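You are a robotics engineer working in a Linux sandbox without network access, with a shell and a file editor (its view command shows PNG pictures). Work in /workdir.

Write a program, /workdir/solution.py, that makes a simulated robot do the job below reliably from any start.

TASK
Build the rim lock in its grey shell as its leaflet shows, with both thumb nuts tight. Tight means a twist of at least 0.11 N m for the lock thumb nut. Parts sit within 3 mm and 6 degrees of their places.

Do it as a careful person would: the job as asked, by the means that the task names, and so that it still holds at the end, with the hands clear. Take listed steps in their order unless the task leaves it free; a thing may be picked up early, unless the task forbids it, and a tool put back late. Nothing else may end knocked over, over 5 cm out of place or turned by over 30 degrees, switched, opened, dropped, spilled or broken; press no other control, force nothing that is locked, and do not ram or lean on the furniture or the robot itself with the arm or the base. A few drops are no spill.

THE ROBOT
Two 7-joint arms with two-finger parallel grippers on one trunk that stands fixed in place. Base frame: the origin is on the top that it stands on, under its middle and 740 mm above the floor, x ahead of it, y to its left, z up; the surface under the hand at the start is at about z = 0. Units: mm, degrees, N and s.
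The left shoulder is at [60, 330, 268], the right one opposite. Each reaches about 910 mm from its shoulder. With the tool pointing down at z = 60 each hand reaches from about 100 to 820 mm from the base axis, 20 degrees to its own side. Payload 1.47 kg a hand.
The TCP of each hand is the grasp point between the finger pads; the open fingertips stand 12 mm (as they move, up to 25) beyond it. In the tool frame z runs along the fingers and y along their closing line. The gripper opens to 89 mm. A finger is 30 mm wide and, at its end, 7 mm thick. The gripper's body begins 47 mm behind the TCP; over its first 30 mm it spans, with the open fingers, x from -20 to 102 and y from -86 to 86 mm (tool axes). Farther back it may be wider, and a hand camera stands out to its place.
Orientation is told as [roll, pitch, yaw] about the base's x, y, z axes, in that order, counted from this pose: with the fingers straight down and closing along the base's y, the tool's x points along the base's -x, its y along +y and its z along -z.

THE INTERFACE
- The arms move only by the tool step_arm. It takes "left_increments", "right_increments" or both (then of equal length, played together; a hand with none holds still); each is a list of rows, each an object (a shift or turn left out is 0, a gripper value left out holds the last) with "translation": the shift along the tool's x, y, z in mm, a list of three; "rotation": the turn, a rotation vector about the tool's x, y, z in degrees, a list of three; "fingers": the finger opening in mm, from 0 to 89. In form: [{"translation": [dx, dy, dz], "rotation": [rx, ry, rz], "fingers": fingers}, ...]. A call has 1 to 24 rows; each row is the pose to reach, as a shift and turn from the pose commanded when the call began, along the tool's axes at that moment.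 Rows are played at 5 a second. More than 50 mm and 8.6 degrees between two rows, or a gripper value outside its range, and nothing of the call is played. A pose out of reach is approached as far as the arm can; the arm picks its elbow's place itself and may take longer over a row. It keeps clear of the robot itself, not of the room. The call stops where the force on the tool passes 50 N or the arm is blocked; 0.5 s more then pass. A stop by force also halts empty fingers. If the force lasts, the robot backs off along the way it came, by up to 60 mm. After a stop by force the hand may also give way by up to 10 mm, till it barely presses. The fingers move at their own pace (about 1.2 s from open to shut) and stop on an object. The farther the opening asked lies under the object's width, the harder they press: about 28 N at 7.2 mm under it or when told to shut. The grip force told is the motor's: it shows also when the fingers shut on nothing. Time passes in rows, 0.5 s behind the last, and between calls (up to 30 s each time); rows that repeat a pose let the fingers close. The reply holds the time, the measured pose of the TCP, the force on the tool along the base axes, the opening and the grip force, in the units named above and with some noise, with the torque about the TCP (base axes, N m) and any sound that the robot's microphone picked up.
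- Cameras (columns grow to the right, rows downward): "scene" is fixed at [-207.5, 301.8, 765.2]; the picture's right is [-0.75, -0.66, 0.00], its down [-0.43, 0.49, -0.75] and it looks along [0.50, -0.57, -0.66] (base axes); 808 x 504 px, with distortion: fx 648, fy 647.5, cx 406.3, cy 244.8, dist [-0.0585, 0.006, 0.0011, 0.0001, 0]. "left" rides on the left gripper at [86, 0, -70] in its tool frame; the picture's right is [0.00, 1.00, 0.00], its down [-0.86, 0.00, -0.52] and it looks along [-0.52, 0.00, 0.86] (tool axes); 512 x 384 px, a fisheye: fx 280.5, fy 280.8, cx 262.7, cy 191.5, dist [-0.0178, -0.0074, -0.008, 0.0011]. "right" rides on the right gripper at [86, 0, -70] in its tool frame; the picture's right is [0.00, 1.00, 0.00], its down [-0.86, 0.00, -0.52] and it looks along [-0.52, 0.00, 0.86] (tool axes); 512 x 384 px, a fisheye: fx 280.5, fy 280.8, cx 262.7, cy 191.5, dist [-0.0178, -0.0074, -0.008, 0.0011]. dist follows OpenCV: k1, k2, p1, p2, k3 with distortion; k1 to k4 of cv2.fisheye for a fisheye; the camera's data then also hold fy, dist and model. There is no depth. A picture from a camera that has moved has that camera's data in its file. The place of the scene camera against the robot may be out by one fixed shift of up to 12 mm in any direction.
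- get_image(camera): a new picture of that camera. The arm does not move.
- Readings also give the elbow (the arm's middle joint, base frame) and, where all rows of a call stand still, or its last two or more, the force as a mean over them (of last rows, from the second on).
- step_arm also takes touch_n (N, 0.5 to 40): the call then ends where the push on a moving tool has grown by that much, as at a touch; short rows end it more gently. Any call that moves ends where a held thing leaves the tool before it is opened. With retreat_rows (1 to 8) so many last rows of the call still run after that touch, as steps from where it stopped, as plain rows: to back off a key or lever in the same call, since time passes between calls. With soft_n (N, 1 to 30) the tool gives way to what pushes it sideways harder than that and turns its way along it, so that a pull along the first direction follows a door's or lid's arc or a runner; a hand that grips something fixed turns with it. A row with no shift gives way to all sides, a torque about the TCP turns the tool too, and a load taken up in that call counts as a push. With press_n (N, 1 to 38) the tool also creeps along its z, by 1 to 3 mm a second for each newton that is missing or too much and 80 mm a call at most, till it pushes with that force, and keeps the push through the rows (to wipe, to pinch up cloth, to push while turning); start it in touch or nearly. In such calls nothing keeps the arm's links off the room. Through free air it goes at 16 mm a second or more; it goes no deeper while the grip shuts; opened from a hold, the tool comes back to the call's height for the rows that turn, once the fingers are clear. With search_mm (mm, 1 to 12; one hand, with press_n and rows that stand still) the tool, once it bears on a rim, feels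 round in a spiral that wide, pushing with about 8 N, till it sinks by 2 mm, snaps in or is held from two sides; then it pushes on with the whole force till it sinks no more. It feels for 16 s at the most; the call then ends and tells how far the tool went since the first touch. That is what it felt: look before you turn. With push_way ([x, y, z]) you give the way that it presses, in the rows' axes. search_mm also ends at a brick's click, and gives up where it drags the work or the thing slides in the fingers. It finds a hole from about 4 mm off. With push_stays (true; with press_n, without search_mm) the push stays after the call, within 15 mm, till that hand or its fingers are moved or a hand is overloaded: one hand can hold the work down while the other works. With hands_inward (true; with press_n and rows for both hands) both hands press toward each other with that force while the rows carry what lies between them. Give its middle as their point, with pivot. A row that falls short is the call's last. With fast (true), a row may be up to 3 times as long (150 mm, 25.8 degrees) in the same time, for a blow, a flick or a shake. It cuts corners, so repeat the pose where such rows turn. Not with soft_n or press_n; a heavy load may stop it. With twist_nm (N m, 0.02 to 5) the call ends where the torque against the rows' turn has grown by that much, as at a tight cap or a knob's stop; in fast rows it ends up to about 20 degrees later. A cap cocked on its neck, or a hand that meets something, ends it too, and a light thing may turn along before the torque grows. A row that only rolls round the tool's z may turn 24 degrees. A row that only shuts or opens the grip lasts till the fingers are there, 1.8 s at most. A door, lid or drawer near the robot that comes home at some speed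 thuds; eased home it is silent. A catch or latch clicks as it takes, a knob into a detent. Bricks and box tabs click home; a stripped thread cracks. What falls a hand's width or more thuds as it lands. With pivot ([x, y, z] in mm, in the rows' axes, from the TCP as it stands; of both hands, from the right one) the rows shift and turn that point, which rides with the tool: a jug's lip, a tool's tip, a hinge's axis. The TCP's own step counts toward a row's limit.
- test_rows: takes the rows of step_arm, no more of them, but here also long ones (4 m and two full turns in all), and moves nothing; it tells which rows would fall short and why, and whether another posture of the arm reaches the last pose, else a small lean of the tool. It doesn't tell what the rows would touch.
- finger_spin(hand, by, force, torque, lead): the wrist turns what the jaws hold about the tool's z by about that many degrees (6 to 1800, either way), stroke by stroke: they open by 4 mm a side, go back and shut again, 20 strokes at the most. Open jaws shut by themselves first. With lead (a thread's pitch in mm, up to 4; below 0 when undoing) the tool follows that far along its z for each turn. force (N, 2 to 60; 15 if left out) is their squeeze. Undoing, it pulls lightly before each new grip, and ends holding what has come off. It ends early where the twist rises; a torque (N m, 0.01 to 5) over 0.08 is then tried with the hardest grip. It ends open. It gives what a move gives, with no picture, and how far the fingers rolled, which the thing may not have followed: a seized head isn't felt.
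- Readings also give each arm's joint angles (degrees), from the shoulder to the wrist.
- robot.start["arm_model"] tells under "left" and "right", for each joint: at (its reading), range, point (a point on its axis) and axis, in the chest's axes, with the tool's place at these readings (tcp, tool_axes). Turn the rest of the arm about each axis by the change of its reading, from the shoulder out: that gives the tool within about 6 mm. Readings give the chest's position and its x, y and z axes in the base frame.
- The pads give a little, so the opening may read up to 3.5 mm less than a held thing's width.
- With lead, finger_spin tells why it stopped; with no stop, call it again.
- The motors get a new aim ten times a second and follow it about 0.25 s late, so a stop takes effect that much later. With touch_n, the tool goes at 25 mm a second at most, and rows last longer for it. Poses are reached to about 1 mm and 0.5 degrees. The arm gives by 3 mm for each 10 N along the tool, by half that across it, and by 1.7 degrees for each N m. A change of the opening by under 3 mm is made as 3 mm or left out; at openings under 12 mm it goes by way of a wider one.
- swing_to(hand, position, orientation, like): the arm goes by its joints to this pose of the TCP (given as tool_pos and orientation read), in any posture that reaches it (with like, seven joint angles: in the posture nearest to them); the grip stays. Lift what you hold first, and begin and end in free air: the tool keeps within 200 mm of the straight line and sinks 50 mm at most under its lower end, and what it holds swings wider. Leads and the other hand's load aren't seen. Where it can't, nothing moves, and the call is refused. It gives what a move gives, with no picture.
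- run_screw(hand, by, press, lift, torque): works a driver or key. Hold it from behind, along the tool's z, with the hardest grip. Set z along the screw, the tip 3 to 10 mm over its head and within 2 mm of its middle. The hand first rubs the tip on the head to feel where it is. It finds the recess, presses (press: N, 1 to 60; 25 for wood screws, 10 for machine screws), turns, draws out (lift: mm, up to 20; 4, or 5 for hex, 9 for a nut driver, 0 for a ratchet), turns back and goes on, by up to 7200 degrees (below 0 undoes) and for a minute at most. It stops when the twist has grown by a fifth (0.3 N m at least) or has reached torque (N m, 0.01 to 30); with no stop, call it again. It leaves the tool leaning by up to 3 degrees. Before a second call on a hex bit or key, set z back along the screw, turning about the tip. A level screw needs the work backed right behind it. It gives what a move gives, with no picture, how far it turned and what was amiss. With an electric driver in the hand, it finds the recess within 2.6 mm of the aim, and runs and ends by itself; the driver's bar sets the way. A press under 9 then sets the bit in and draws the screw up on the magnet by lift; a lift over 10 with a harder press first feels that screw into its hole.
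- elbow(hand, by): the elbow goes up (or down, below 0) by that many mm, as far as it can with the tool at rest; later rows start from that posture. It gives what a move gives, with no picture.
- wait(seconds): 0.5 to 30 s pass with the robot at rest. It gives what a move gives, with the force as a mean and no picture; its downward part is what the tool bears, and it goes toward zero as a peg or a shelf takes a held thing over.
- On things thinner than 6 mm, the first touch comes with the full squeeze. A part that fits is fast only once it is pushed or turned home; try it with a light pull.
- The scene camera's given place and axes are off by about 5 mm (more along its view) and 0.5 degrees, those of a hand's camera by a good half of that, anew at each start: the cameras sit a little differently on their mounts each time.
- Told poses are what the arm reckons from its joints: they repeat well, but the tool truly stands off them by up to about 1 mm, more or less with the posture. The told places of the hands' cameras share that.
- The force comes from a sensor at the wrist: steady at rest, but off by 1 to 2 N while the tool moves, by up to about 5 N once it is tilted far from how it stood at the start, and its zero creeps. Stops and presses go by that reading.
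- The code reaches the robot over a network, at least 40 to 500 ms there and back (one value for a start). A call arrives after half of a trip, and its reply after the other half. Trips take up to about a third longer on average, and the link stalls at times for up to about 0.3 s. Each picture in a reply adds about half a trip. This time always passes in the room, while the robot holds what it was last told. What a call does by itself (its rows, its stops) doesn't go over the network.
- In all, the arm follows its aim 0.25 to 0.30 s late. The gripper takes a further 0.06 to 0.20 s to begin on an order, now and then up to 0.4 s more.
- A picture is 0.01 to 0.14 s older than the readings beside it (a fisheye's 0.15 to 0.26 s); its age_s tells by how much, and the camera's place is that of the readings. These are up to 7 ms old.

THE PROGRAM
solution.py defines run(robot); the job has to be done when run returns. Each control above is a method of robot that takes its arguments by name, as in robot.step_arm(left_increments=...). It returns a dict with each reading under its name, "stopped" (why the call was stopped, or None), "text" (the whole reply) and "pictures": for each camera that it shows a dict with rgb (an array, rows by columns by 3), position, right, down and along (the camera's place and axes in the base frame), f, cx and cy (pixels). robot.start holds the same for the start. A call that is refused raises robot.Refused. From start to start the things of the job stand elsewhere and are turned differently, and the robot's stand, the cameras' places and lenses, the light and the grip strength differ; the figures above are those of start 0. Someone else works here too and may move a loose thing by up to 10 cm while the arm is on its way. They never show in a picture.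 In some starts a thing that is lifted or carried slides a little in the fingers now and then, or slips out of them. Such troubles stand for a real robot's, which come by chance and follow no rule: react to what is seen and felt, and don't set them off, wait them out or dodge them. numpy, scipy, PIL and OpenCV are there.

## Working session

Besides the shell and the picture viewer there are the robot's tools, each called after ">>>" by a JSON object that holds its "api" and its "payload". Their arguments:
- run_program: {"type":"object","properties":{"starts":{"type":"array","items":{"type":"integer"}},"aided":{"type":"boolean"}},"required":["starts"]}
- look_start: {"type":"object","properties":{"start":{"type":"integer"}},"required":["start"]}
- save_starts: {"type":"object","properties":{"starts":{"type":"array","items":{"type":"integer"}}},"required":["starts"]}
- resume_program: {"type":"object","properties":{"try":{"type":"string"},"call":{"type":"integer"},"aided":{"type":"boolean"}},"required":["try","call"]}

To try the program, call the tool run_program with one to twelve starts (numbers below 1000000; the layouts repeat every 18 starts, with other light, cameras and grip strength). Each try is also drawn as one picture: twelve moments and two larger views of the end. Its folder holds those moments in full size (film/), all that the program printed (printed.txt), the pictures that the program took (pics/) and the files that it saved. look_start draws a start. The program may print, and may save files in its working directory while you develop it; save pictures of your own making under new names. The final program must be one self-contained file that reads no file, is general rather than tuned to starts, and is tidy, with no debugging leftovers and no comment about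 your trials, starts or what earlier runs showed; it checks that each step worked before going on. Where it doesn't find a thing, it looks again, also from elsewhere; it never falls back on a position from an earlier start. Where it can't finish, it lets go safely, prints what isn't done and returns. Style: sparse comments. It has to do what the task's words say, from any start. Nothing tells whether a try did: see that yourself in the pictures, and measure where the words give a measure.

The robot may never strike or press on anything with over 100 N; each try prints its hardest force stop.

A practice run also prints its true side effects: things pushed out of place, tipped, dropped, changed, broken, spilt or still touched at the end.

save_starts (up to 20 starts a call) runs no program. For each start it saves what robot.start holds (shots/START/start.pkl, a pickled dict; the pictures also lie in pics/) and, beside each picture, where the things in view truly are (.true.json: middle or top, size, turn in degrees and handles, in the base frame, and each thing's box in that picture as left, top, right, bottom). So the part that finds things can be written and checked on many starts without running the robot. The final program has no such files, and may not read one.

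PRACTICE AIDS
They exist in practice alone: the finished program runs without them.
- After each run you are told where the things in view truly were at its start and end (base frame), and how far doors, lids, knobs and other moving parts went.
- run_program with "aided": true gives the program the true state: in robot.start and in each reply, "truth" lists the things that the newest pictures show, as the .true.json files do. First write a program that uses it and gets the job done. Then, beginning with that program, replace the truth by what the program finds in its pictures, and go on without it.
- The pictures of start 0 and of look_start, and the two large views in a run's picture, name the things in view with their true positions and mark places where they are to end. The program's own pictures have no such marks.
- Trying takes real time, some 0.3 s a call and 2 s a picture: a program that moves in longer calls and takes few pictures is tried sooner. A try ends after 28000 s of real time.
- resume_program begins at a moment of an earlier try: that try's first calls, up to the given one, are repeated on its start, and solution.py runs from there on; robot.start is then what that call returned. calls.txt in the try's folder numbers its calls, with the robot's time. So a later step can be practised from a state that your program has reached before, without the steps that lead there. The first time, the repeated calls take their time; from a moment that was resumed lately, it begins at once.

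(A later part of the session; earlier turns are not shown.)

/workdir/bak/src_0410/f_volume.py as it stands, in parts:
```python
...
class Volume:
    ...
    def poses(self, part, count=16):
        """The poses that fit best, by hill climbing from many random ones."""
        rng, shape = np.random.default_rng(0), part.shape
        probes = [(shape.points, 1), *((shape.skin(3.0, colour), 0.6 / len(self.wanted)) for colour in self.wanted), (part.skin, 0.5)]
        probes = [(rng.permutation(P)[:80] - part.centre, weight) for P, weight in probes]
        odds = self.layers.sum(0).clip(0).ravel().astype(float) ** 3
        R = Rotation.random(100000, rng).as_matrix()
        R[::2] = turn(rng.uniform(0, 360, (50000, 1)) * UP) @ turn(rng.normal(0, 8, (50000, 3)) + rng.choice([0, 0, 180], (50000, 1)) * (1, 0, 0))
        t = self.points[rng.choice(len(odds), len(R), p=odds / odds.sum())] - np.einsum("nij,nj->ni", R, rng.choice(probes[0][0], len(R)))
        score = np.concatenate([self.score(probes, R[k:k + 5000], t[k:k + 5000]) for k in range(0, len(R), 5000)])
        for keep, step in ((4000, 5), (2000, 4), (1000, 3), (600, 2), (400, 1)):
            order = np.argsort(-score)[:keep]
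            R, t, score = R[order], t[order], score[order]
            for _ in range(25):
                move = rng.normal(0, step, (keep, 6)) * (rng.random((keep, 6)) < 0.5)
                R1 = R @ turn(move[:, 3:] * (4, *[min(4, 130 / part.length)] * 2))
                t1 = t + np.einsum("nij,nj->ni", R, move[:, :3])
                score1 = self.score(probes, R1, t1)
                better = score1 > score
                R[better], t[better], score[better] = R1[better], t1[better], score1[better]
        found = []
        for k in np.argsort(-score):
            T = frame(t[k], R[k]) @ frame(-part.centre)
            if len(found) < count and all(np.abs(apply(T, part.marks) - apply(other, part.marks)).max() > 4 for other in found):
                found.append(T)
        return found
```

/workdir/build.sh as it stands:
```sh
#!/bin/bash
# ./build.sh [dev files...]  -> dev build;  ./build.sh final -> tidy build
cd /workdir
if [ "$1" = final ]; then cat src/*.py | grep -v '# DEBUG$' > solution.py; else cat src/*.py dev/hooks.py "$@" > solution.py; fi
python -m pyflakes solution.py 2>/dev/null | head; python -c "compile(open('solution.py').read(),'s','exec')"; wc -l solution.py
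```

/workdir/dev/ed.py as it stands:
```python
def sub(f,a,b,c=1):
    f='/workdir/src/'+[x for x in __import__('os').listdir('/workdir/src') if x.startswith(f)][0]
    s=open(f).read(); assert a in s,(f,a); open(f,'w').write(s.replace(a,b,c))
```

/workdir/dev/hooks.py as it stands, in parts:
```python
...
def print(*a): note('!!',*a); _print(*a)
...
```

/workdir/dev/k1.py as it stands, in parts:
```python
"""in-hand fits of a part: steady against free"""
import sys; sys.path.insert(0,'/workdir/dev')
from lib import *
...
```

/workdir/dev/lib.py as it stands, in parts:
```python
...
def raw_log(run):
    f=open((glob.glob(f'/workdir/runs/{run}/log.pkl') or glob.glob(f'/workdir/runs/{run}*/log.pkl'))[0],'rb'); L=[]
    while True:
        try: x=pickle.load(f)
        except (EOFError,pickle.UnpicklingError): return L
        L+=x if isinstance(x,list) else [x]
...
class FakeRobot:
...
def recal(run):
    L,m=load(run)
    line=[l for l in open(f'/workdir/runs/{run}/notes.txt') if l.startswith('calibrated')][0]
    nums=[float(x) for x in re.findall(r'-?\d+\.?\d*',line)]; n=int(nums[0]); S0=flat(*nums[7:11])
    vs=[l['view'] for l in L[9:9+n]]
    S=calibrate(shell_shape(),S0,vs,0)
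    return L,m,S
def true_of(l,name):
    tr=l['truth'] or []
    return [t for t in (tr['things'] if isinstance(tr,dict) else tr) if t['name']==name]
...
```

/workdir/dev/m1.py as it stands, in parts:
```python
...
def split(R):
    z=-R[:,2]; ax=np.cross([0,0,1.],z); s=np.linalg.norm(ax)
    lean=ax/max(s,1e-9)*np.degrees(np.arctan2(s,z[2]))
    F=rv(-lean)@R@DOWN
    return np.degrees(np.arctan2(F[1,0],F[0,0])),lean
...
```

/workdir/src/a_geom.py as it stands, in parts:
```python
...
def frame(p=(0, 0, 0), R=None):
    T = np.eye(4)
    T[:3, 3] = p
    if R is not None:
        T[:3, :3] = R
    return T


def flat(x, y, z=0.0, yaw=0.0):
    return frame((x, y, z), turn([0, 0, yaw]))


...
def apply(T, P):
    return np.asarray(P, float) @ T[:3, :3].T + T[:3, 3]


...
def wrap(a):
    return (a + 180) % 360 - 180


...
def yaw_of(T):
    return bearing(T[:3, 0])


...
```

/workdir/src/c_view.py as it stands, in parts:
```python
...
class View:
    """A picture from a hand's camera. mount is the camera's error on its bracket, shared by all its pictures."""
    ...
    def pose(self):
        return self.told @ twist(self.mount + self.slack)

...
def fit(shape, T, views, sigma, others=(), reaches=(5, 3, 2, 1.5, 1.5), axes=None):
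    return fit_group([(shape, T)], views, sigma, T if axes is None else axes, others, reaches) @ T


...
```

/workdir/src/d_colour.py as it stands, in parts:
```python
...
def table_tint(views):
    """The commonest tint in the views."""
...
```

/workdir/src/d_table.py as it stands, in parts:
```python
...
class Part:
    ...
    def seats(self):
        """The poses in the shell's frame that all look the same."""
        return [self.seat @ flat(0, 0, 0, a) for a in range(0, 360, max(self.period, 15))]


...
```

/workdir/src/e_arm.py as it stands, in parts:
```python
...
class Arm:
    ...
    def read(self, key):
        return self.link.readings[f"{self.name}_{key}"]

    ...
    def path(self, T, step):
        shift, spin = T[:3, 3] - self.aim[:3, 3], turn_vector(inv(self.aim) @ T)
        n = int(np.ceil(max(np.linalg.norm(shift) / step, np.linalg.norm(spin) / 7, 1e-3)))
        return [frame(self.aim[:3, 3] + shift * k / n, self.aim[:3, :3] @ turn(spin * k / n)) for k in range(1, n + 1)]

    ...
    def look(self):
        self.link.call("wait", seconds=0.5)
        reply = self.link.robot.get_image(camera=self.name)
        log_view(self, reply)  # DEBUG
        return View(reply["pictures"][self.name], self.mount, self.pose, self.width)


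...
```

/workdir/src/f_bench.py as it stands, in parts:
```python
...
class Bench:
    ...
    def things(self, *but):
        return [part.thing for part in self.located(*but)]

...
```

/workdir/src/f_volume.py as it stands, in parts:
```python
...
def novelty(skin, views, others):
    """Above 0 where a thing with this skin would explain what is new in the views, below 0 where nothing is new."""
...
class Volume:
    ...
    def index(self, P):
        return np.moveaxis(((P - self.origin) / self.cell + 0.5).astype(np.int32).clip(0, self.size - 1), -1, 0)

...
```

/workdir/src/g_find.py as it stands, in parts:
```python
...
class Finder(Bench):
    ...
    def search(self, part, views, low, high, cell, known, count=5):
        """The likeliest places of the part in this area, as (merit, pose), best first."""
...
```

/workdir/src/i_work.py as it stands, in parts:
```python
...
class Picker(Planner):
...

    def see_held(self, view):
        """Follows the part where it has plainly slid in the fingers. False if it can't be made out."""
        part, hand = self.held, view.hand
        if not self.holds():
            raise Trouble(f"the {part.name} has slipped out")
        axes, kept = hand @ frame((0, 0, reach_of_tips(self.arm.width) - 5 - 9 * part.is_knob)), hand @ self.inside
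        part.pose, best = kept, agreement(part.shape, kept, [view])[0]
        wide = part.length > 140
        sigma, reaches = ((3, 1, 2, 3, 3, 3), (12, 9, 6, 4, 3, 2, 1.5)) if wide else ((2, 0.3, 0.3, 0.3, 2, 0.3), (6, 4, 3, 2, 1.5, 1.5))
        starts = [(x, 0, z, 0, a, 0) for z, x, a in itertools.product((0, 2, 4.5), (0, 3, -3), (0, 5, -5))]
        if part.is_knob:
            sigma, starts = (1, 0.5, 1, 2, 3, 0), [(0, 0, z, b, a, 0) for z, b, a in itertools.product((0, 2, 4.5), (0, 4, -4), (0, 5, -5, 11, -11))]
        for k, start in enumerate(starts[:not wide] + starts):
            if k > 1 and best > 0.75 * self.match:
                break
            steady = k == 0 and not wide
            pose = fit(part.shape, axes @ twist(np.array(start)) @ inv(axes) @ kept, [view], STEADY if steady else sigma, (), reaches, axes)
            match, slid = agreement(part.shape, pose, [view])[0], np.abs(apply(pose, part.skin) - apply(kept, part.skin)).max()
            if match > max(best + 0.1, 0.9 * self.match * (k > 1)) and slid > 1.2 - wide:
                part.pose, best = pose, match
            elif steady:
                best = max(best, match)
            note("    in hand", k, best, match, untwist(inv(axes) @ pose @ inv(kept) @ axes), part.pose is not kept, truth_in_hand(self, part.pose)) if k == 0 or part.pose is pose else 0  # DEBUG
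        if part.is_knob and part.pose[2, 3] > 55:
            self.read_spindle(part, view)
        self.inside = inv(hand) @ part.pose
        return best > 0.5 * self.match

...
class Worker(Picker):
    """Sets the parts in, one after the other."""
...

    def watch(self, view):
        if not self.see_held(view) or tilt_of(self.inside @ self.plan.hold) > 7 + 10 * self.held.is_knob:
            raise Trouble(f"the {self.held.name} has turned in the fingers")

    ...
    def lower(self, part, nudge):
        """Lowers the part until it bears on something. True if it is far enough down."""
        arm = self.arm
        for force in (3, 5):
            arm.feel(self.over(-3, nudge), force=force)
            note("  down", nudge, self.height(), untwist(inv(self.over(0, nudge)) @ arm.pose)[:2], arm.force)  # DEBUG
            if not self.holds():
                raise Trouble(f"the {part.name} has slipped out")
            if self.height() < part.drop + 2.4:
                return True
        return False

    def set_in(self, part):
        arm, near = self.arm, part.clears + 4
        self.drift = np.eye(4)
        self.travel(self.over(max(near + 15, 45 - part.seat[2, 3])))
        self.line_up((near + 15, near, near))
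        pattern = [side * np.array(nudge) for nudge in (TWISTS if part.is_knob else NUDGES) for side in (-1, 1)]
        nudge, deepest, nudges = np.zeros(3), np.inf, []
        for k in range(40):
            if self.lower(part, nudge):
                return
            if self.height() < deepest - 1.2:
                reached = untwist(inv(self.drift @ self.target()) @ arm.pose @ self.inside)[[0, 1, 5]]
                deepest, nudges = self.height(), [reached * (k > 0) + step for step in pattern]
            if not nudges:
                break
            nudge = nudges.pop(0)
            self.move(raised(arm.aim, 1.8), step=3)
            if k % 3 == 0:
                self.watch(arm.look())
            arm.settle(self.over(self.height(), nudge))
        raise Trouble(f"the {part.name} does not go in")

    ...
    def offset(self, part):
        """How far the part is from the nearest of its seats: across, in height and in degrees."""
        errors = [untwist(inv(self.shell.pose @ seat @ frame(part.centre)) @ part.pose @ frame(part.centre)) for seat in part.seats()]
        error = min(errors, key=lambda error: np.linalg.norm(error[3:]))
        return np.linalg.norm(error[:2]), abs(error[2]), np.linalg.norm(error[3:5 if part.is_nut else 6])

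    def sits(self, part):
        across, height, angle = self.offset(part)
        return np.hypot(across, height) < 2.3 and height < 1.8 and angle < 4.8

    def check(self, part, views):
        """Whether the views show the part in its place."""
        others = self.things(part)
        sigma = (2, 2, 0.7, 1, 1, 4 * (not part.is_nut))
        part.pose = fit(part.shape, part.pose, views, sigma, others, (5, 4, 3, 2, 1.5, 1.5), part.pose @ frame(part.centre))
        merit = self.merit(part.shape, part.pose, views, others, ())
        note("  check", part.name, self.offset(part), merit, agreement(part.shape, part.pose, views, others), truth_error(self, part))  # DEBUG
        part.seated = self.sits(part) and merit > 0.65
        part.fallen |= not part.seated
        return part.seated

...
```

```bash
cd /workdir && cat > /tmp/e.py <<'EOF'
import sys; sys.path.insert(0,'/workdir/dev')
from ed import sub
sub('i_','''        part.pose = fit(part.shape, part.pose, views, sigma, others, (5, 4, 3, 2, 1.5, 1.5), part.pose @ frame(part.centre))
        merit = self.merit(part.shape, part.pose, views, others, ())
''','''        found = []
        for x, y, a in ((0, 0, 0), (4, 0, 0), (-4, 0, 0), (8, 0, 0), (-8, 0, 0), (0, 3.5, 0), (0, -3.5, 0), (0, 0, 9), (0, 0, -9)):
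            T = part.pose @ flat(x, y, 0, a)
            T = fit(part.shape, T, views, sigma, others, (5, 4, 3, 2, 1.5, 1.5), T @ frame(part.centre))
            found.append((self.merit(part.shape, T, views, others, ()) - 0.1 * bool(found), T))
        merit, part.pose = max(found, key=lambda pair: pair[0])
''')
sub('i_','''    def see_held(self, view):
        """Follows the part where it has plainly slid in the fingers. False if it can't be made out."""
''','''    def see_held(self, view, margin=0.1):
        """Follows the part where it has plainly slid in the fingers. False if it can't be made out."""
''')
sub('i_','''if match > max(best + 0.1, 0.9 * self.match * (k > 1)) and''','''if match > max(best + margin, 0.9 * self.match * (k > 1)) and''')
sub('i_','''    def watch(self, view):
        if not self.see_held(view) or''','''    def watch(self, view, margin=0.1):
        if not self.see_held(view, margin) or''')
sub('i_','''                self.watch(arm.look())
            arm.settle''','''                self.watch(arm.look(), 0.25)
            arm.settle''')
EOF
python /tmp/e.py; cat > dev/k2.py <<'EOF'
"""replays the checks of a run"""
import sys; sys.path.insert(0,'/workdir/dev')
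from lib import *
import lib; from h1 import TN
lib.note=lambda *a:0; lib.truth_error=lambda *a:''
for run in sys.argv[1:]:
    L=raw_log(run); N=open(f'/workdir/runs/{run}/notes.txt').read().split('\n'); w=Worker(FakeRobot(0)); V=lambda l:View(l['pic'],L[-1]['mount'],frame(l['p'],l['R']),l['w'])
    nums=[float(x) for x in re.findall(r'-?\d+\.?\d*',[l for l in N if l.startswith('calibrated')][0])]; w.shell.pose=flat(*nums[7:11]); w.table=nums[9]-22; w.tint=table_tint([V(l) for l in L[:9]]); s=run[-2:]
    for l in N:
        if l.startswith('  check'):
            p=w.named[l[8:l.index(' (')]]; i=int(re.search(r'#(\d+)',l).group(1)) if '#' in l else None
            if i is None: continue
            if not p.seated: p.pose=min((w.shell.pose@S for S in p.seats()),key=lambda T:abs(wrap(yaw_of(T)-float(l.split()[-1][:-1]))))
            ok=w.check(p,[V(x) for x in L[i-3:i+1]]); t=min(true_of(L[i],TN[p.name]),key=lambda t:np.linalg.norm(t['centre']-p.middle))
            m=w.merit(p.shape,p.pose,[V(x) for x in L[i-3:i+1]],w.things(p),())
            d=np.linalg.norm(t['centre']-p.middle); a=abs((t['yaw']-yaw_of(p.pose)+p.period/2)%p.period-p.period/2)
            if not ok or d>1.6 or a>2.5 or m<1.2: s+=f' | {p.name[:9]} {ok} m{m:.2f} err {d:.1f} {a:.0f} off {np.array(w.offset(p)).round(1)}'
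    print(s,flush=True)
EOF
(python dev/k2.py 027_start{46,47,48,49,50,51} > /tmp/o1 &  python dev/k2.py 026_start4{0,1,2,3,4,5} > /tmp/o2; wait); cat /tmp/o1 /tmp/o2
```

```text
46 | black lev True m0.79 err 0.9 0 off [0.3 0.6 0.3] | latch spr False m1.39 err 0.9 1 off [3.8 0.3 1. ] | follower True m1.04 err 0.3 3 off [0.4 0.  3.3] | dead bolt True m0.93 err 1.1 1 off [0.6 0.3 1.6] | latch spr False m1.40 err 0.8 0 off [4.  0.4 0.3] | follower True m1.04 err 0.4 3 off [0.5 0.  3.4] | knob True m1.45 err 0.1 3 off [0.5 0.3 0.6]
47 | black lev True m0.86 err 0.3 0 off [0.2 0.  0.4] | dead bolt True m1.12 err 0.5 1 off [0.4 0.3 1.5] | black lev True m0.86 err 0.7 1 off [0.3 0.4 0.8] | dead bolt True m1.16 err 0.5 1 off [0.3 0.2 1.6] | knob True m1.74 err 0.3 3 off [0.2 0.1 0.3]
48 | black lev True m0.90 err 0.5 0 off [0.7 0.  0.4] | dead bolt True m1.16 err 0.9 1 off [0.7 0.2 1.2] | knob True m1.70 err 0.1 4 off [0.1 0.1 0.2]
49 | black lev True m0.92 err 0.5 0 off [0.4 0.3 0.5] | dead bolt True m1.14 err 1.1 0 off [0.6 0.8 0.5]
50 | black lev True m1.00 err 1.5 0 off [0.7 0.  0.8]
51 | black lev True m0.83 err 0.5 0 off [0.6 0.1 0.6] | follower True m0.98 err 0.5 2 off [0.5 0.1 1. ] | dead bolt True m0.96 err 1.3 0 off [0.5 1.  0.5] | follower True m0.99 err 0.7 3 off [0.4 0.3 1.8]
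40 | black lev True m0.91 err 0.8 0 off [0.5 0.1 0.7] | follower True m1.18 err 0.8 2 off [0.7 0.1 3.8] | dead bolt True m1.04 err 0.6 1 off [0.8 0.  1.3] | follower True m1.18 err 0.8 2 off [0.7 0.1 4.3]
41 | black lev True m0.89 err 0.7 1 off [0.8 0.3 3.1] | dead bolt True m1.17 err 0.4 0 off [0.3 0.3 1.2]
42 | black lev True m0.84 err 0.7 0 off [0.2 0.  0.4] | follower True m1.05 err 0.8 3 off [0.1 0.3 2.9] | dead bolt True m1.12 err 1.4 0 off [0.3 1.5 1.7] | follower True m1.06 err 0.8 3 off [0.1 0.5 3.2]
43 | black lev True m0.85 err 0.6 0 off [0.2 0.  1.3] | dead bolt True m1.08 err 0.6 0 off [0.3 0.7 0.8]
44 | black lev True m0.96 err 0.7 0 off [0.7 0.3 0.7] | dead bolt True m1.19 err 1.2 0 off [0.6 0.4 0.6]
45 | black lev True m0.91 err 1.0 1 off [1.  0.2 0.5] | latch bol False m1.73 err 1.3 0 off [2.5 0.3 0.5] | latch bol True m1.64 err 1.6 1 off [0.6 0.3 0.3]
```

```bash
cd /workdir && cat > /tmp/e.py <<'EOF'
import sys; sys.path.insert(0,'/workdir/dev')
from ed import sub
sub('i_','''        part.seated = self.sits(part) and merit > 0.65
''','''        part.seated = self.sits(part) and merit + max(novelty(apply(part.pose, part.skin), views, others), 0) > 0.68
''')
EOF
python /tmp/e.py; grep -B5 -A4 "no clear way" runs/027_start50/notes.txt | cut -c1-170; echo; grep -E "^==|!!|STOP|hunt|plan|push|put down" runs/027_start47/notes.txt | sed 's/\.[0-9][0-9]\([ )]\)/\1/g; s/stopped in row.*measured one//' | cut -c1-110 | head -48; for d in runs/027*; do echo -n "${d: -2}: "; awk '/^==/{p=$2} /  down/{n[p]++} END{for(k in n) if(n[k]>2) printf "%s:%d ",k,n[k]}' $d/notes.txt; echo; done; grep -h spin runs/02[67]*/notes.txt | grep -v spindle | grep -i -c crack
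```

```text
  plan (90 0 0) 0.00 cost 2.87 span 8.20 opening 18.20 seat True
  pick 1.96 [#69 true [639.0, -129.0, 9.0] yaw 75.0 tilt 0 | est [ 639.8 -128.3    9.3] 74.6]
  floor True 0.15
  width 8.10
  gripped 0.68 [#70 d [-0.8 -0.5 -0.6] dyaw 1 tilt 0/0.0]
!! no clear way; trying again
    in hand 0 0.70 0.70 (0.04 -0.07 -0.02 -0.01 -0.03 -0.01) False [#71 d [-0.3 -1.2 -0.8] dyaw 1 tilt 0/0.0]
  carried 10 (5.20 0.08 -5.70 0.22 3.42 -0.31 -2.65)
  put down (532.73 -64.21) 0.00 0.46
  recognise ((1.99 532.44 -63.91 0.61) (0.47 454.92 -93.17 0.70))

== dead bolt 110 28
  plan (0 -12 0) 12 cost 19 span 39 opening 49 seat False
  STOP  0 0 (223 -218 83) 30 ()
!! stopped on the way; trying again
  hunt 201 (195 -200 8) 163 0 (((196 -201 9) 164 0))
  plan (90 -12 0) 12 cost 19 span 27 opening 37 seat False
  put down (245 -644) 0 13.03
  hunt 193 (244 -646 8) 59 0 (((244 -647 9) 60 0))
  plan (0 0 0) 0 cost 4 span 39 opening 49 seat True
  STOP  28 11 (338 -207 103) 28 ()
!! stopped on the way; trying again
  hunt 195 (372 -295 37) -103 173 (((372 -295 36) -104 172))
  hunt 196 (372 -295 37) -104 174 (((372 -295 36) -104 172))
  plan pinch 40 cost 38 span 24 opening 27 seat False
  put down (493 -630) 55 3.82
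  hunt 202 (475 -648 8) -134 0 (((475 -649 9) -135 0))
  plan (0 0 0) 0 cost 1 span 39 opening 49 seat True
!! the dead bolt is not between the fingers; trying again
  hunt 191 (390 -681 8) -131 0 (((391 -682 9) -131 0))
  hunt 184 (390 -682 8) -130 0 (((391 -682 9) -131 0))
  plan (0 0 0) 0 cost 1 span 39 opening 49 seat True
== brass lever 556 86
  plan (90 0 0) 0 cost 2 span 24 opening 34 seat True
== black lever 623 97
  plan (90 0 0) 0 cost 1 span 24 opening 34 seat True
  STOP  0 0 (261 -29 89) 15 ()
!! stopped on the way; trying again
  hunt 174 (260 -30 17) -93 0 (((261 -31 18) -93 0))
  plan (90 0 0) 0 cost 1 span 24 opening 34 seat True
== copper lever 739 115
  plan (90 0 0) 0 cost 1 span 24 opening 34 seat True
!! the copper lever has slipped out; trying again
  hunt 211 (324 -243 38) -98 9 (((325 -244 38) -98 9))
  plan pinch 2 cost 18 span 24 opening 34 seat False
  put down (246 -644) 0 1.15
  hunt 208 (245 -644 1) 120 0 (((246 -644 2) 120 0))
  plan (90 0 0) 0 cost 1 span 24 opening 34 seat True
== latch bolt 962 147
  plan (90 0 0) 0 cost 3 span 8 opening 18 seat True
  STOP  179 82 (392 -31 91) 0 ()
!! stopped on the way; trying again
  hunt 167 (357 -25 9) 100 179 (((357 -26 9) 100 179))
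  plan pinch 15 cost 44 span 8 opening 11 seat False
  put down (110 -606) 91 -0.28
  hunt 171 (110 -577 6) -164 177 (((110 -578 7) -165 177))
  plan pinch 40 cost 35 span 8 opening 18 seat False
  put down (93 -623) 63 -0.50
  hunt 193 (111 -654 8) 79 0 (((111 -655 9) 79 0))
46: latch:8 dead:17 
47: latch:6 
48: 
49: 
50: 
51: dead:3 
0
```

```bash
cd /workdir && awk '/== dead/{k=1} /== brass/{k=0} k' runs/027_start46/notes.txt | grep -E "down|check|shell|gripped|plan" | cut -c1-120 | sed 's/) (.*) (.*)$/)/' | head -32; sed -i 's|note("  down", nudge, self.height(), untwist(inv(self.over(0, nudge)) @ arm.pose)\[:2\], arm.force)|note("  down", nudge, self.height(), untwist(inv(self.drift @ self.target()) @ arm.pose @ self.inside)[[0, 1, 5]])|' src/i_work.py; ./build.sh
```

```text
  plan (90 -12 0) 12.00 cost 19.21 span 27.80 opening 37.80 seat False
  gripped 0.57 [#31 d [-0.2 -0.1  0.3] dyaw -0 tilt 0/0.0]
  put down (264.03 -643.85) 0.00 0.68
  plan (0 0 0) 0.00 cost 1.43 span 39.00 opening 49.00 seat True
  gripped 0.68 [#36 d [-0.1  0.5  0.6] dyaw 0 tilt 0/0.0]
    shell (-0.02 0.03 0.00 0.00 0.00 0.01) (0.68 619)
    shell (0.05 -0.02 0.00 0.00 0.00 -0.01) (0.66 600)
    shell (0.18 0.17 0.00 0.00 0.00 0.01) (0.70 573)
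  down (0.00 0.00 0.00) 19.53 (0.87 -0.58) (-0.50 0.30 0.50)
  down (0.00 0.00 0.00) 19.83 (0.98 -0.69) (-0.10 0.10 -1.50)
  down (-0.00 -0.50 -0.00) 19.53 (0.57 0.02) (-0.10 0.30 -2.00)
  down (-0.00 -0.50 -0.00) 19.63 (1.07 -0.39) (-0.10 0.30 -1.60)
  down (0.00 0.50 0.00) 19.63 (1.17 -0.39) (-0.20 -0.20 -1.40)
  down (0.00 0.50 0.00) 19.53 (1.47 -0.79) (-0.30 0.00 0.10)
  down (0.00 -1.00 0.00) 20.53 (0.10 0.21) (-0.10 0.10 -2.00)
  down (0.00 -1.00 0.00) 20.23 (0.39 0.01) (0.10 0.00 -1.60)
  down (0.00 1.00 0.00) 19.73 (0.87 -0.48) (0.00 0.40 -1.30)
  down (0.00 1.00 0.00) 19.63 (0.87 -0.48) (-0.20 0.20 -1.70)
  down (-0.80 0.00 -0.00) 19.33 (1.16 -0.28) (-0.50 -0.50 0.10)
  down (-0.80 0.00 -0.00) 19.53 (1.07 -0.19) (-0.10 0.00 -2.10)
  down (0.80 0.00 0.00) 19.53 (0.77 -0.28) (0.00 0.00 -1.70)
  down (0.80 0.00 0.00) 19.43 (0.37 0.02) (-0.20 -0.10 -1.60)
  down (-0.00 0.00 -0.80) 19.43 (0.88 -0.47) (-0.20 0.30 -1.50)
  down (-0.00 0.00 -0.80) 19.33 (0.08 -0.06) (0.00 0.50 -1.40)
  down (0.00 0.00 0.80) 0.83 (0.17 0.11) (0.00 0.00 -1.50)
  check dead bolt (0.31 0.09 1.06) 1.53 (0.64 1038) [#46 true [322.0, -219.0, 31.0] yaw -89.0 tilt 0 | est [ 322.2 -219.
2197 solution.py
```

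>>> {"api": "run_program", "payload": {"starts": [52,53,54,55,56,57], "aided": true}}

```text
start 52: the program ran to its end; ended at 3048 s after 1504 calls; force stops 0; side effects: none; picture: runs/028_start52/film.png
truly, at the start (base frame, mm): dead bolt middle [397.0, -115.0, 9.0], turned 22.0 degrees; brass lock lever middle [324.0, -23.0, 18.0], turned -80.0 degrees; black lock lever middle [256.0, -21.0, 18.0], turned -91.0 degrees; copper lock lever middle [216.0, -25.0, 18.0], turned -89.0 degrees; latch bolt middle [542.0, 29.0, 9.0], turned -19.0 degrees; lock follower middle [205.0, -197.0, 10.0], turned -145.0 degrees; latch spring middle [386.0, -9.0, 5.0], turned -116.0 degrees; lock cover middle [453.0, -545.0, 16.0], turned -10.0 degrees; door knob middle [311.0, -509.0, 38.0], turned 7.0 degrees; lock thumb nut middle [366.0, -393.0, 7.0], turned 100.0 degrees; lock thumb nut middle [164.0, -468.0, 7.0], turned -81.0 degrees; rim lock leaflet middle [608.0, -236.0, 133.0], turned -86.0 degrees
truly, at the end (base frame, mm): dead bolt middle [322.0, -219.0, 31.0], turned -90.0 degrees; brass lock lever middle [321.0, -242.0, 27.0], turned -88.0 degrees; black lock lever middle [322.0, -243.0, 30.0], turned -90.0 degrees; copper lock lever middle [322.0, -243.0, 33.0], turned -89.0 degrees; latch bolt middle [379.0, -223.0, 31.0], turned -91.0 degrees; lock follower middle [361.0, -262.0, 32.0], turned -92.0 degrees; latch spring middle [383.0, -306.0, 27.0], turned -91.0 degrees; lock cover middle [350.0, -250.0, 50.0], turned -90.0 degrees; door knob middle [354.0, -262.0, 64.0], turned -3.0 degrees; lock thumb nut middle [353.0, -210.0, 52.0], turned 119.0 degrees; lock thumb nut middle [322.0, -308.0, 52.0], turned -51.0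 degrees; rim lock leaflet middle [608.0, -236.0, 133.0], turned -86.0 degrees; black dimmer knob middle [225.0, 390.0, 17.0], turned -90.0 degrees
the fingers met something above the dead bolt; trying again
stopped on the way; trying again
stopped on the way; trying again
stopped on the way; trying again
the fingers met something above the follower; trying again
the fingers met something above the knob; trying again
the fingers met something above the knob; trying again
the fingers met something above the knob; trying again
the fingers met something above the knob; trying again
the fingers met something above the knob; trying again
the fingers met something above the knob; trying again
the fingers met something above the knob; trying again
The lock is built and both thumb nuts are tight.

start 53: the program ran to its end; ended at 2496 s after 1487 calls; force stops 0; side effects: none; picture: runs/028_start53/film.png
truly, at the start (base frame, mm): dead bolt middle [82.0, -164.0, 9.0], turned 111.0 degrees; brass lock lever middle [333.0, -40.0, 18.0], turned -89.0 degrees; black lock lever middle [279.0, -33.0, 18.0], turned -97.0 degrees; copper lock lever middle [232.0, -39.0, 18.0], turned -88.0 degrees; latch bolt middle [431.0, -79.0, 9.0], turned 90.0 degrees; lock follower middle [436.0, 112.0, 10.0], turned -131.0 degrees; latch spring middle [204.0, -253.0, 5.0], turned -63.0 degrees; lock cover middle [395.0, -563.0, 15.0], turned -161.0 degrees; door knob middle [190.0, -143.0, 38.0], turned -24.0 degrees; lock thumb nut middle [164.0, -350.0, 7.0], turned -89.0 degrees; lock thumb nut middle [466.0, -399.0, 7.0], turned 87.0 degrees; rim lock leaflet middle [612.0, -255.0, 133.0], turned -89.0 degrees; brass cover plate middle [390.0, 315.0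, 20.0], turned -90.0 degrees
truly, at the end (base frame, mm): dead bolt middle [322.0, -220.0, 31.0], turned -91.0 degrees; brass lock lever middle [321.0, -243.0, 27.0], turned -88.0 degrees; black lock lever middle [322.0, -243.0, 30.0], turned -90.0 degrees; copper lock lever middle [322.0, -243.0, 33.0], turned -89.0 degrees; latch bolt middle [379.0, -223.0, 31.0], turned -90.0 degrees; lock follower middle [360.0, -262.0, 32.0], turned -89.0 degrees; latch spring middle [383.0, -306.0, 27.0], turned -90.0 degrees; lock cover middle [349.0, -250.0, 50.0], turned -90.0 degrees; door knob middle [206.0, -123.0, 15.0], turned -44.0 degrees; lock thumb nut middle [353.0, -210.0, 52.0], turned 41.0 degrees; lock thumb nut middle [322.0, -308.0, 52.0], turned 112.0 degrees; brass cover plate middle [390.0, 315.0, 20.0], turned -90.0 degrees; yellow dimmer knob middle [225.0, 286.0, 17.0], turned -90.0 degrees; blue dimmer knob middle [225.0, 338.0, 17.0], turned -90.0 degrees; black dimmer knob middle [225.0, 390.0, 17.0], turned -90.0 degrees; switch panel leaflet middle [619.0, 530.0, 133.0], turned -90.0 degrees
no clear way; trying again
stopped on the way; trying again
the dead bolt has slipped out; trying again
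stopped on the way; trying again
stopped on the way; trying again
stopped on the way; trying again
Stopping: the knob is not to be found.
Not in place: knob.

start 54: the program ran to its end; ended at 1758 s after 863 calls; force stops 0; side effects: none; picture: runs/028_start54/film.png
truly, at the start (base frame, mm): dead bolt middle [433.0, -25.0, 9.0], turned 108.0 degrees; brass lock lever middle [311.0, -31.0, 18.0], turned -94.0 degrees; black lock lever middle [267.0, -28.0, 18.0], turned -93.0 degrees; copper lock lever middle [215.0, -30.0, 18.0], turned -90.0 degrees; latch bolt middle [383.0, 102.0, 9.0], turned -177.0 degrees; lock follower middle [146.0, -34.0, 10.0], turned 1.0 degrees; latch spring middle [240.0, -199.0, 5.0], turned -177.0 degrees; lock cover middle [264.0, -562.0, 15.0], turned 2.0 degrees; door knob middle [178.0, -286.0, 38.0], turned -8.0 degrees; lock thumb nut middle [235.0, -358.0, 7.0], turned -152.0 degrees; lock thumb nut middle [242.0, -303.0, 7.0], turned -34.0 degrees; rim lock leaflet middle [616.0, -192.0, 133.0], turned -90.0 degrees
truly, at the end (base frame, mm): dead bolt middle [322.0, -220.0, 31.0], turned -90.0 degrees; brass lock lever middle [321.0, -243.0, 27.0], turned -89.0 degrees; black lock lever middle [322.0, -243.0, 30.0], turned -90.0 degrees; copper lock lever middle [322.0, -243.0, 33.0], turned -89.0 degrees; latch bolt middle [379.0, -223.0, 31.0], turned -90.0 degrees; lock follower middle [146.0, -34.0, 10.0], turned 1.0 degrees; latch spring middle [395.0, -277.0, 27.0], turned -88.0 degrees; lock cover middle [264.0, -562.0, 15.0], turned 2.0 degrees; door knob middle [178.0, -286.0, 38.0], turned -8.0 degrees; lock thumb nut middle [235.0, -358.0, 7.0], turned -152.0 degrees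; lock thumb nut middle [242.0, -303.0, 7.0], turned -34.0 degrees; rim lock leaflet middle [616.0, -192.0, 133.0], turned -90.0 degrees; black dimmer knob middle [225.0, 390.0, 17.0], turned -90.0 degrees
stopped on the way; trying again
the fingers met something above the latch spring; trying again
the fingers met something above the latch spring; trying again
the fingers met something above the latch spring; trying again
the fingers met something above the latch spring; trying again
the fingers met something above the latch spring; trying again
the fingers met something above the latch spring; trying again
Stopping: the latch spring is not in its place.
Not in place: latch spring, follower, cover, first thumb nut, second thumb nut, knob.

start 55: the program ran to its end; ended at 1463 s after 761 calls; force stops 0; side effects: none; picture: runs/028_start55/film.png
truly, at the start (base frame, mm): dead bolt middle [376.0, 106.0, 9.0], turned 60.0 degrees; brass lock lever middle [325.0, -30.0, 18.0], turned -90.0 degrees; black lock lever middle [269.0, -20.0, 18.0], turned -92.0 degrees; copper lock lever middle [214.0, -24.0, 18.0], turned -81.0 degrees; latch bolt middle [417.0, -108.0, 9.0], turned -167.0 degrees; lock follower middle [149.0, -65.0, 10.0], turned 146.0 degrees; latch spring middle [216.0, -216.0, 5.0], turned -97.0 degrees; lock cover middle [377.0, -500.0, 20.0], turned -79.0 degrees; door knob middle [197.0, -139.0, 38.0], turned -85.0 degrees; lock thumb nut middle [119.0, -217.0, 7.0], turned -146.0 degrees; lock thumb nut middle [458.0, -293.0, 7.0], turned -113.0 degrees; rim lock leaflet middle [609.0, -334.0, 133.0], turned -86.0 degrees
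truly, at the end (base frame, mm): dead bolt middle [322.0, -219.0, 31.0], turned -90.0 degrees; brass lock lever middle [321.0, -243.0, 27.0], turned -87.0 degrees; black lock lever middle [321.0, -243.0, 30.0], turned -90.0 degrees; copper lock lever middle [322.0, -242.0, 33.0], turned -89.0 degrees; latch bolt middle [379.0, -222.0, 31.0], turned -90.0 degrees; lock follower middle [360.0, -262.0, 32.0], turned -89.0 degrees; latch spring middle [384.0, -306.0, 27.0], turned 90.0 degrees; lock cover middle [349.0, -250.0, 50.0], turned -90.0 degrees; door knob middle [354.0, -262.0, 64.0], turned -89.0 degrees; lock thumb nut middle [353.0, -210.0, 52.0], turned 120.0 degrees; lock thumb nut middle [322.0, -308.0, 52.0], turned -167.0 degrees; rim lock leaflet middle [609.0, -334.0, 133.0], turned -86.0 degrees; black dimmer knob middle [225.0, 390.0, 17.0], turned -90.0 degrees
the dead bolt is no longer where it was; trying again
The lock is built and both thumb nuts are tight.

start 56: the program ran to its end; ended at 1587 s after 862 calls; force stops 0; side effects: none; picture: runs/028_start56/film.png
truly, at the start (base frame, mm): dead bolt middle [463.0, -216.0, 9.0], turned 107.0 degrees; brass lock lever middle [322.0, -33.0, 18.0], turned -88.0 degrees; black lock lever middle [266.0, -28.0, 18.0], turned -90.0 degrees; copper lock lever middle [215.0, -30.0, 18.0], turned -90.0 degrees; latch bolt middle [211.0, 122.0, 9.0], turned 147.0 degrees; lock follower middle [252.0, -354.0, 10.0], turned -141.0 degrees; latch spring middle [218.0, -297.0, 5.0], turned 170.0 degrees; lock cover middle [247.0, -556.0, 16.0], turned -5.0 degrees; door knob middle [460.0, -396.0, 38.0], turned 126.0 degrees; lock thumb nut middle [397.0, -615.0, 7.0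], turned -155.0 degrees; lock thumb nut middle [138.0, -232.0, 7.0], turned 47.0 degrees; rim lock leaflet middle [626.0, -241.0, 133.0], turned -90.0 degrees
truly, at the end (base frame, mm): dead bolt middle [322.0, -220.0, 31.0], turned -89.0 degrees; brass lock lever middle [321.0, -243.0, 27.0], turned -89.0 degrees; black lock lever middle [322.0, -243.0, 30.0], turned -91.0 degrees; copper lock lever middle [322.0, -242.0, 33.0], turned -89.0 degrees; latch bolt middle [379.0, -223.0, 31.0], turned -90.0 degrees; lock follower middle [360.0, -262.0, 32.0], turned -87.0 degrees; latch spring middle [383.0, -306.0, 27.0], turned -90.0 degrees; lock cover middle [349.0, -250.0, 50.0], turned -90.0 degrees; door knob middle [353.0, -262.0, 64.0], turned -178.0 degrees; lock thumb nut middle [322.0, -308.0, 52.0], turned -123.0 degrees; lock thumb nut middle [353.0, -210.0, 52.0], turned -166.0 degrees; rim lock leaflet middle [626.0, -241.0, 133.0], turned -90.0 degrees; black dimmer knob middle [225.0, 390.0, 17.0], turned -90.0 degrees
stopped on the way; trying again
stopped on the way; trying again
The lock is built and both thumb nuts are tight.

start 57: the program ran to its end; ended at 1936 s after 1060 calls; force stops 0; side effects: none; picture: runs/028_start57/film.png
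truly, at the start (base frame, mm): dead bolt middle [264.0, 81.0, 9.0], turned -143.0 degrees; brass lock lever middle [316.0, -29.0, 18.0], turned -98.0 degrees; black lock lever middle [260.0, -35.0, 18.0], turned -83.0 degrees; copper lock lever middle [215.0, -30.0, 18.0], turned -90.0 degrees; latch bolt middle [123.0, -188.0, 9.0], turned -1.0 degrees; lock follower middle [466.0, -162.0, 10.0], turned 49.0 degrees; latch spring middle [189.0, -586.0, 5.0], turned 72.0 degrees; lock cover middle [382.0, -521.0, 19.0], turned -29.0 degrees; door knob middle [460.0, -385.0, 38.0], turned -147.0 degrees; lock thumb nut middle [227.0, -344.0, 7.0], turned 120.0 degrees; lock thumb nut middle [225.0, -258.0, 7.0], turned 22.0 degrees; rim lock leaflet middle [619.0, -250.0, 133.0], turned -90.0 degrees
truly, at the end (base frame, mm): dead bolt middle [322.0, -220.0, 31.0], turned -90.0 degrees; brass lock lever middle [322.0, -243.0, 27.0], turned -88.0 degrees; black lock lever middle [322.0, -243.0, 30.0], turned -89.0 degrees; copper lock lever middle [322.0, -243.0, 33.0], turned -90.0 degrees; latch bolt middle [379.0, -224.0, 31.0], turned -90.0 degrees; lock follower middle [360.0, -262.0, 32.0], turned -89.0 degrees; latch spring middle [383.0, -306.0, 27.0], turned -90.0 degrees; lock cover middle [349.0, -251.0, 50.0], turned -90.0 degrees; door knob middle [353.0, -263.0, 64.0], turned -89.0 degrees; lock thumb nut middle [322.0, -308.0, 52.0], turned 80.0 degrees; lock thumb nut middle [353.0, -210.0, 52.0], turned -3.0 degrees; rim lock leaflet middle [619.0, -250.0, 133.0], turned -90.0 degrees; black dimmer knob middle [225.0, 390.0, 17.0], turned -90.0 degrees
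stopped on the way; trying again
the latch bolt does not go in; trying again
The lock is built and both thumb nuts are tight.
```

```bash
cd /workdir; f(){ awk "/== $2/{k=1} /== $3/{k=0} k" runs/028_start$1/notes.txt | grep -E "!!|STOP|hunt|plan|push|rub|put down|recognise|check|touch|spotted" | sed 's/\.[0-9][0-9]\([ )]\)/\1/g; s/stopped in row.*measured one//; s/; trying again//; s/the fingers met something above/MET/; s/^ *//' | cut -c1-${5:-120} | head -$4; }; f 53 knob zzz 24; echo ---; f 52 knob zzz 60 100 | grep -v recog | tr '\n' '|' | cut -c1-2600
```

```text
spotted (knob) missing
recognise ((0 326 350 -0) (0 347 361 -0))
hunt 66 (391 274 19) -135 78 (((206 -123 15) -44 72))
STOP None 170 0 (401 281 199) 88 ()
spotted (knob) missing
recognise ((0 324 350 0) (0 386 292 0))
hunt 66 (399 277 17) -155 79 (((206 -123 15) -44 72))
!! Stopping: the knob is not to be found.
!! Not in place: knob.
---
hunt 138 (315 -468 16) -10 72 (((316 -468 16) -20 73))|hunt 148 (315 -468 16) -10 73 (((316 -468 16) -20 73))|plan (0 -42 0) 33 cost 48 span 46 opening 51 seat True|touch 9.24|!! MET the knob|hunt 148 (315 -468 16) -10 73 (((316 -468 16) -20 73))|plan (0 -42 0) 31 cost 58 span 46 opening 51 seat True|touch 4.05|!! MET the knob|hunt 149 (315 -468 16) -9 73 (((316 -468 16) -20 73))|plan (0 42 0) 33 cost 71 span 46 opening 51 seat True|touch 7.43|!! MET the knob|hunt 148 (315 -468 16) -9 73 (((316 -468 16) -20 73))|plan (0 42 0) 33 cost 73 span 46 opening 51 seat True|touch 16.47|!! MET the knob|hunt 148 (315 -468 16) -10 73 (((316 -468 16) -20 73))|plan (0 -42 0) 33 cost 82 span 46 opening 51 seat True|touch 9.17|!! MET the knob|hunt 148 (315 -468 16) -10 73 (((316 -468 16) -20 73))|plan (0 42 0) 31 cost 89 span 46 opening 51 seat True|touch 3.83|!! MET the knob|hunt 148 (315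 -468 16) -9 73 (((316 -468 16) -20 73))|plan (0 -42 0) 31 cost 92 span 46 opening 51 seat True|touch 4.53|!! MET the knob|hunt 149 (315 -468 16) -9 73 (((316 -468 16) -20 73))|plan pinch 0 cost 101 span 44 opening 54 seat False|put down (248 -613) 73 0.61|hunt 155 (277 -633 15) -119 71 (((278 -633 15) -120 72))|plan (0 42 0) 32 cost 13 span 46 opening 56 seat True|check knob (0 0 3) 1 (0 589) [#303 true [354.0, -262.0, 64.0] yaw -3.0 tilt 0 | est [ 354.1 -261.6  |!! The lock is built and both thumb nuts are tight.|
```

```bash
cd /workdir && cat dev/s2.py; python dev/s2.py 028_start53 "door knob" | cut -c1-160 | head; python dev/s2.py 028_start52 "door knob" | cut -c1-160| head -5;  f(){ awk "/== $2/{k=1} /== $3/{k=0} k" runs/028_start$1/notes.txt | grep -E "!!|STOP|hunt|plan|push|rub|put down|check|touch|spotted" | sed 's/\.[0-9][0-9]\([ )]\)/\1/g; s/stopped in row.*measured one//; s/; trying again//; s/the fingers met something above/MET/; s/^ *//' | cut -c1-${5:-120} | head -$4; }; f 53 dead brass 14;  echo ---; f 54 "latch spring" zzz 44 90 | tr '\n' '|'
```

```text
import sys; sys.path.insert(0,'/workdir/dev')
from lib import *
L=raw_log(sys.argv[1]); last={}
for i,l in enumerate(L):
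    tr=l['truth'] or []
    for t in (tr['things'] if isinstance(tr,dict) else tr):
        if t['name']==sys.argv[2]:
            k=(tuple(t['centre']),t['yaw'],t['tilt'])
            if k!=last.get(0): print(i,'(last seen',last.get(1),')',l['tag'],l['t'],k,l['p'].round(),round(l['w']))
            last[0]=k; last[1]=i
0 (last seen None )  11.3 ((190.0, -143.0, 38.0), -24.0, 0) [ 124. -571.  320.] 89
50 (last seen 49 ) dead bolt 344.6 ((190.0, -142.0, 38.0), -24.0, 1) [ 168. -181.   83.] 48
51 (last seen 50 ) dead bolt 372.4 ((206.0, -123.0, 15.0), -44.0, 72) [ 216. -650.   92.] 89
0 (last seen None )  12.2 ((311.0, -509.0, 38.0), 7.0, 0) [ 124. -572.  320.] 89
174 (last seen 173 ) follower 1563.0 ((311.0, -510.0, 38.0), 7.0, 0) [ 259. -655.  107.] 88
237 (last seen 236 ) knob 2395.9 ((316.0, -468.0, 16.0), -20.0, 73) [ 338. -473.   99.] 89
290 (last seen 289 ) knob 2945.4 ((278.0, -633.0, 15.0), -120.0, 72) [ 247. -653.   75.] 88
296 (last seen 295 ) knob 2993.5 ((277.0, -632.0, 15.0), -119.0, 72) [ 306. -647.   35.] 45
plan pinch 15 cost 17 span 27 opening 37 seat False
!! no clear way
plan (0 -32 -15) 32 cost 32 span 47 opening 57 seat False
STOP  23 0 (157 -189 130) 30 ()
!! stopped on the way
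hunt 196 (142 -159 8) 100 0 (((143 -159 9) 100 0))
plan (0 -12 28) 12 cost 33 span 59 opening 69 seat False
!! the dead bolt has slipped out
hunt 177 (152 -154 8) 105 0 (((152 -154 9) 105 0))
plan (0 -12 28) 12 cost 34 span 59 opening 69 seat False
put down (227 -644) 0 0.70
hunt 194 (228 -644 8) 20 0 (((228 -645 9) 20 0))
plan (0 0 0) 0 cost 4 span 39 opening 49 seat True
check dead bolt (0 0 0) 1 (0 1061) [#65 true [322.0, -220.0, 31.0] yaw -91.0 tilt 0 | est [ 320.9 -220.6   30.4] -90.5]
---
plan (90 0 0) 0 cost 2 span 9 opening 19 seat True|STOP  1 0 (383 -305 97) 0 ()|!! stopped on the way|hunt 190 (397 -304 27) -89 5 (((398 -304 27) -90 90))|plan (90 0 0) 5 cost 38 span 9 opening 12 seat True|push 11 (57 37 10) (0 0 -1) 0 (0 -18 0) False|rub 9.60|STOP None 13 0 (369 -307 52) 0 ()|pushed (-0 -17 -3) (0 -0 -0)|hunt 202 (397 -304 27) -89 2 (((398 -304 27) -90 90))|plan (90 0 0) 2 cost 37 span 9 opening 12 seat True|!! MET the latch spring|hunt 201 (397 -303 26) -89 3 (((398 -304 27) -90 90))|plan (90 0 0) 3 cost 38 span 9 opening 12 seat True|push 42 (20 76 4) (0 0 -1) 50 (4 0 0) True|pushed (5 0 0) (0 0 -0)|hunt 186 (397 -308 27) -88 3 (((398 -308 27) -90 90))|plan (90 0 0) 3 cost 36 span 9 opening 12 seat True|push 25 (58 37 10) (0 0 -1) 0 (0 -18 0) False|rub -1.38|STOP None 13 2 (381 -309 51) 0 ()|pushed (0 -5 -5) (16 -1 2)|STOP None 12 2 (371 -309 92) 0 ()|hunt 184 (397 -308 27) -88 3 (((398 -308 27) -89 90))|plan (90 0 0) 3 cost 37 span 9 opening 12 seat True|!! MET the latch spring|hunt 183 (397 -308 27) -87 3 (((398 -308 27) -89 90))|plan (0 0 0) 3 cost 52 span 33 opening 38 seat False|push 48 (56 76 10) (0 0 -1) 50 (-23 -0 0) False|rub -0.43|pushed (-23 0 -0) (0 -2 3)|hunt 200 (395 -285 27) -89 0 (((396 -285 27) -89 90))|plan (90 0 0) 0 cost 38 span 9 opening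 12 seat True|push 39 (85 37 20) (0 -0 -0) 50 (-12 -0 0) True|pushed (-14 -0 -0) (0 -0 -0)|hunt 193 (395 -272 27) -87 2 (((396 -272 27) -87 90))|plan (90 0 0) 2 cost 38 span 9 opening 12 seat True|!! MET the latch spring|hunt 196 (395 -272 26) 92 0 (((396 -272 27) -87 90))|plan (90 0 0) 0 cost 38 span 9 opening 12 seat True|push 39 (54 75 4) (0 0 -1) 50 (-11 -0 0) True|pushed (-13 0 0) (0 -0 -0)|hunt 198 (394 -259 27) 92 0 (((395 -260 27) -87 90))|plan (90 0 0) 0 cost 37 span 9 opening 12 seat True|
```

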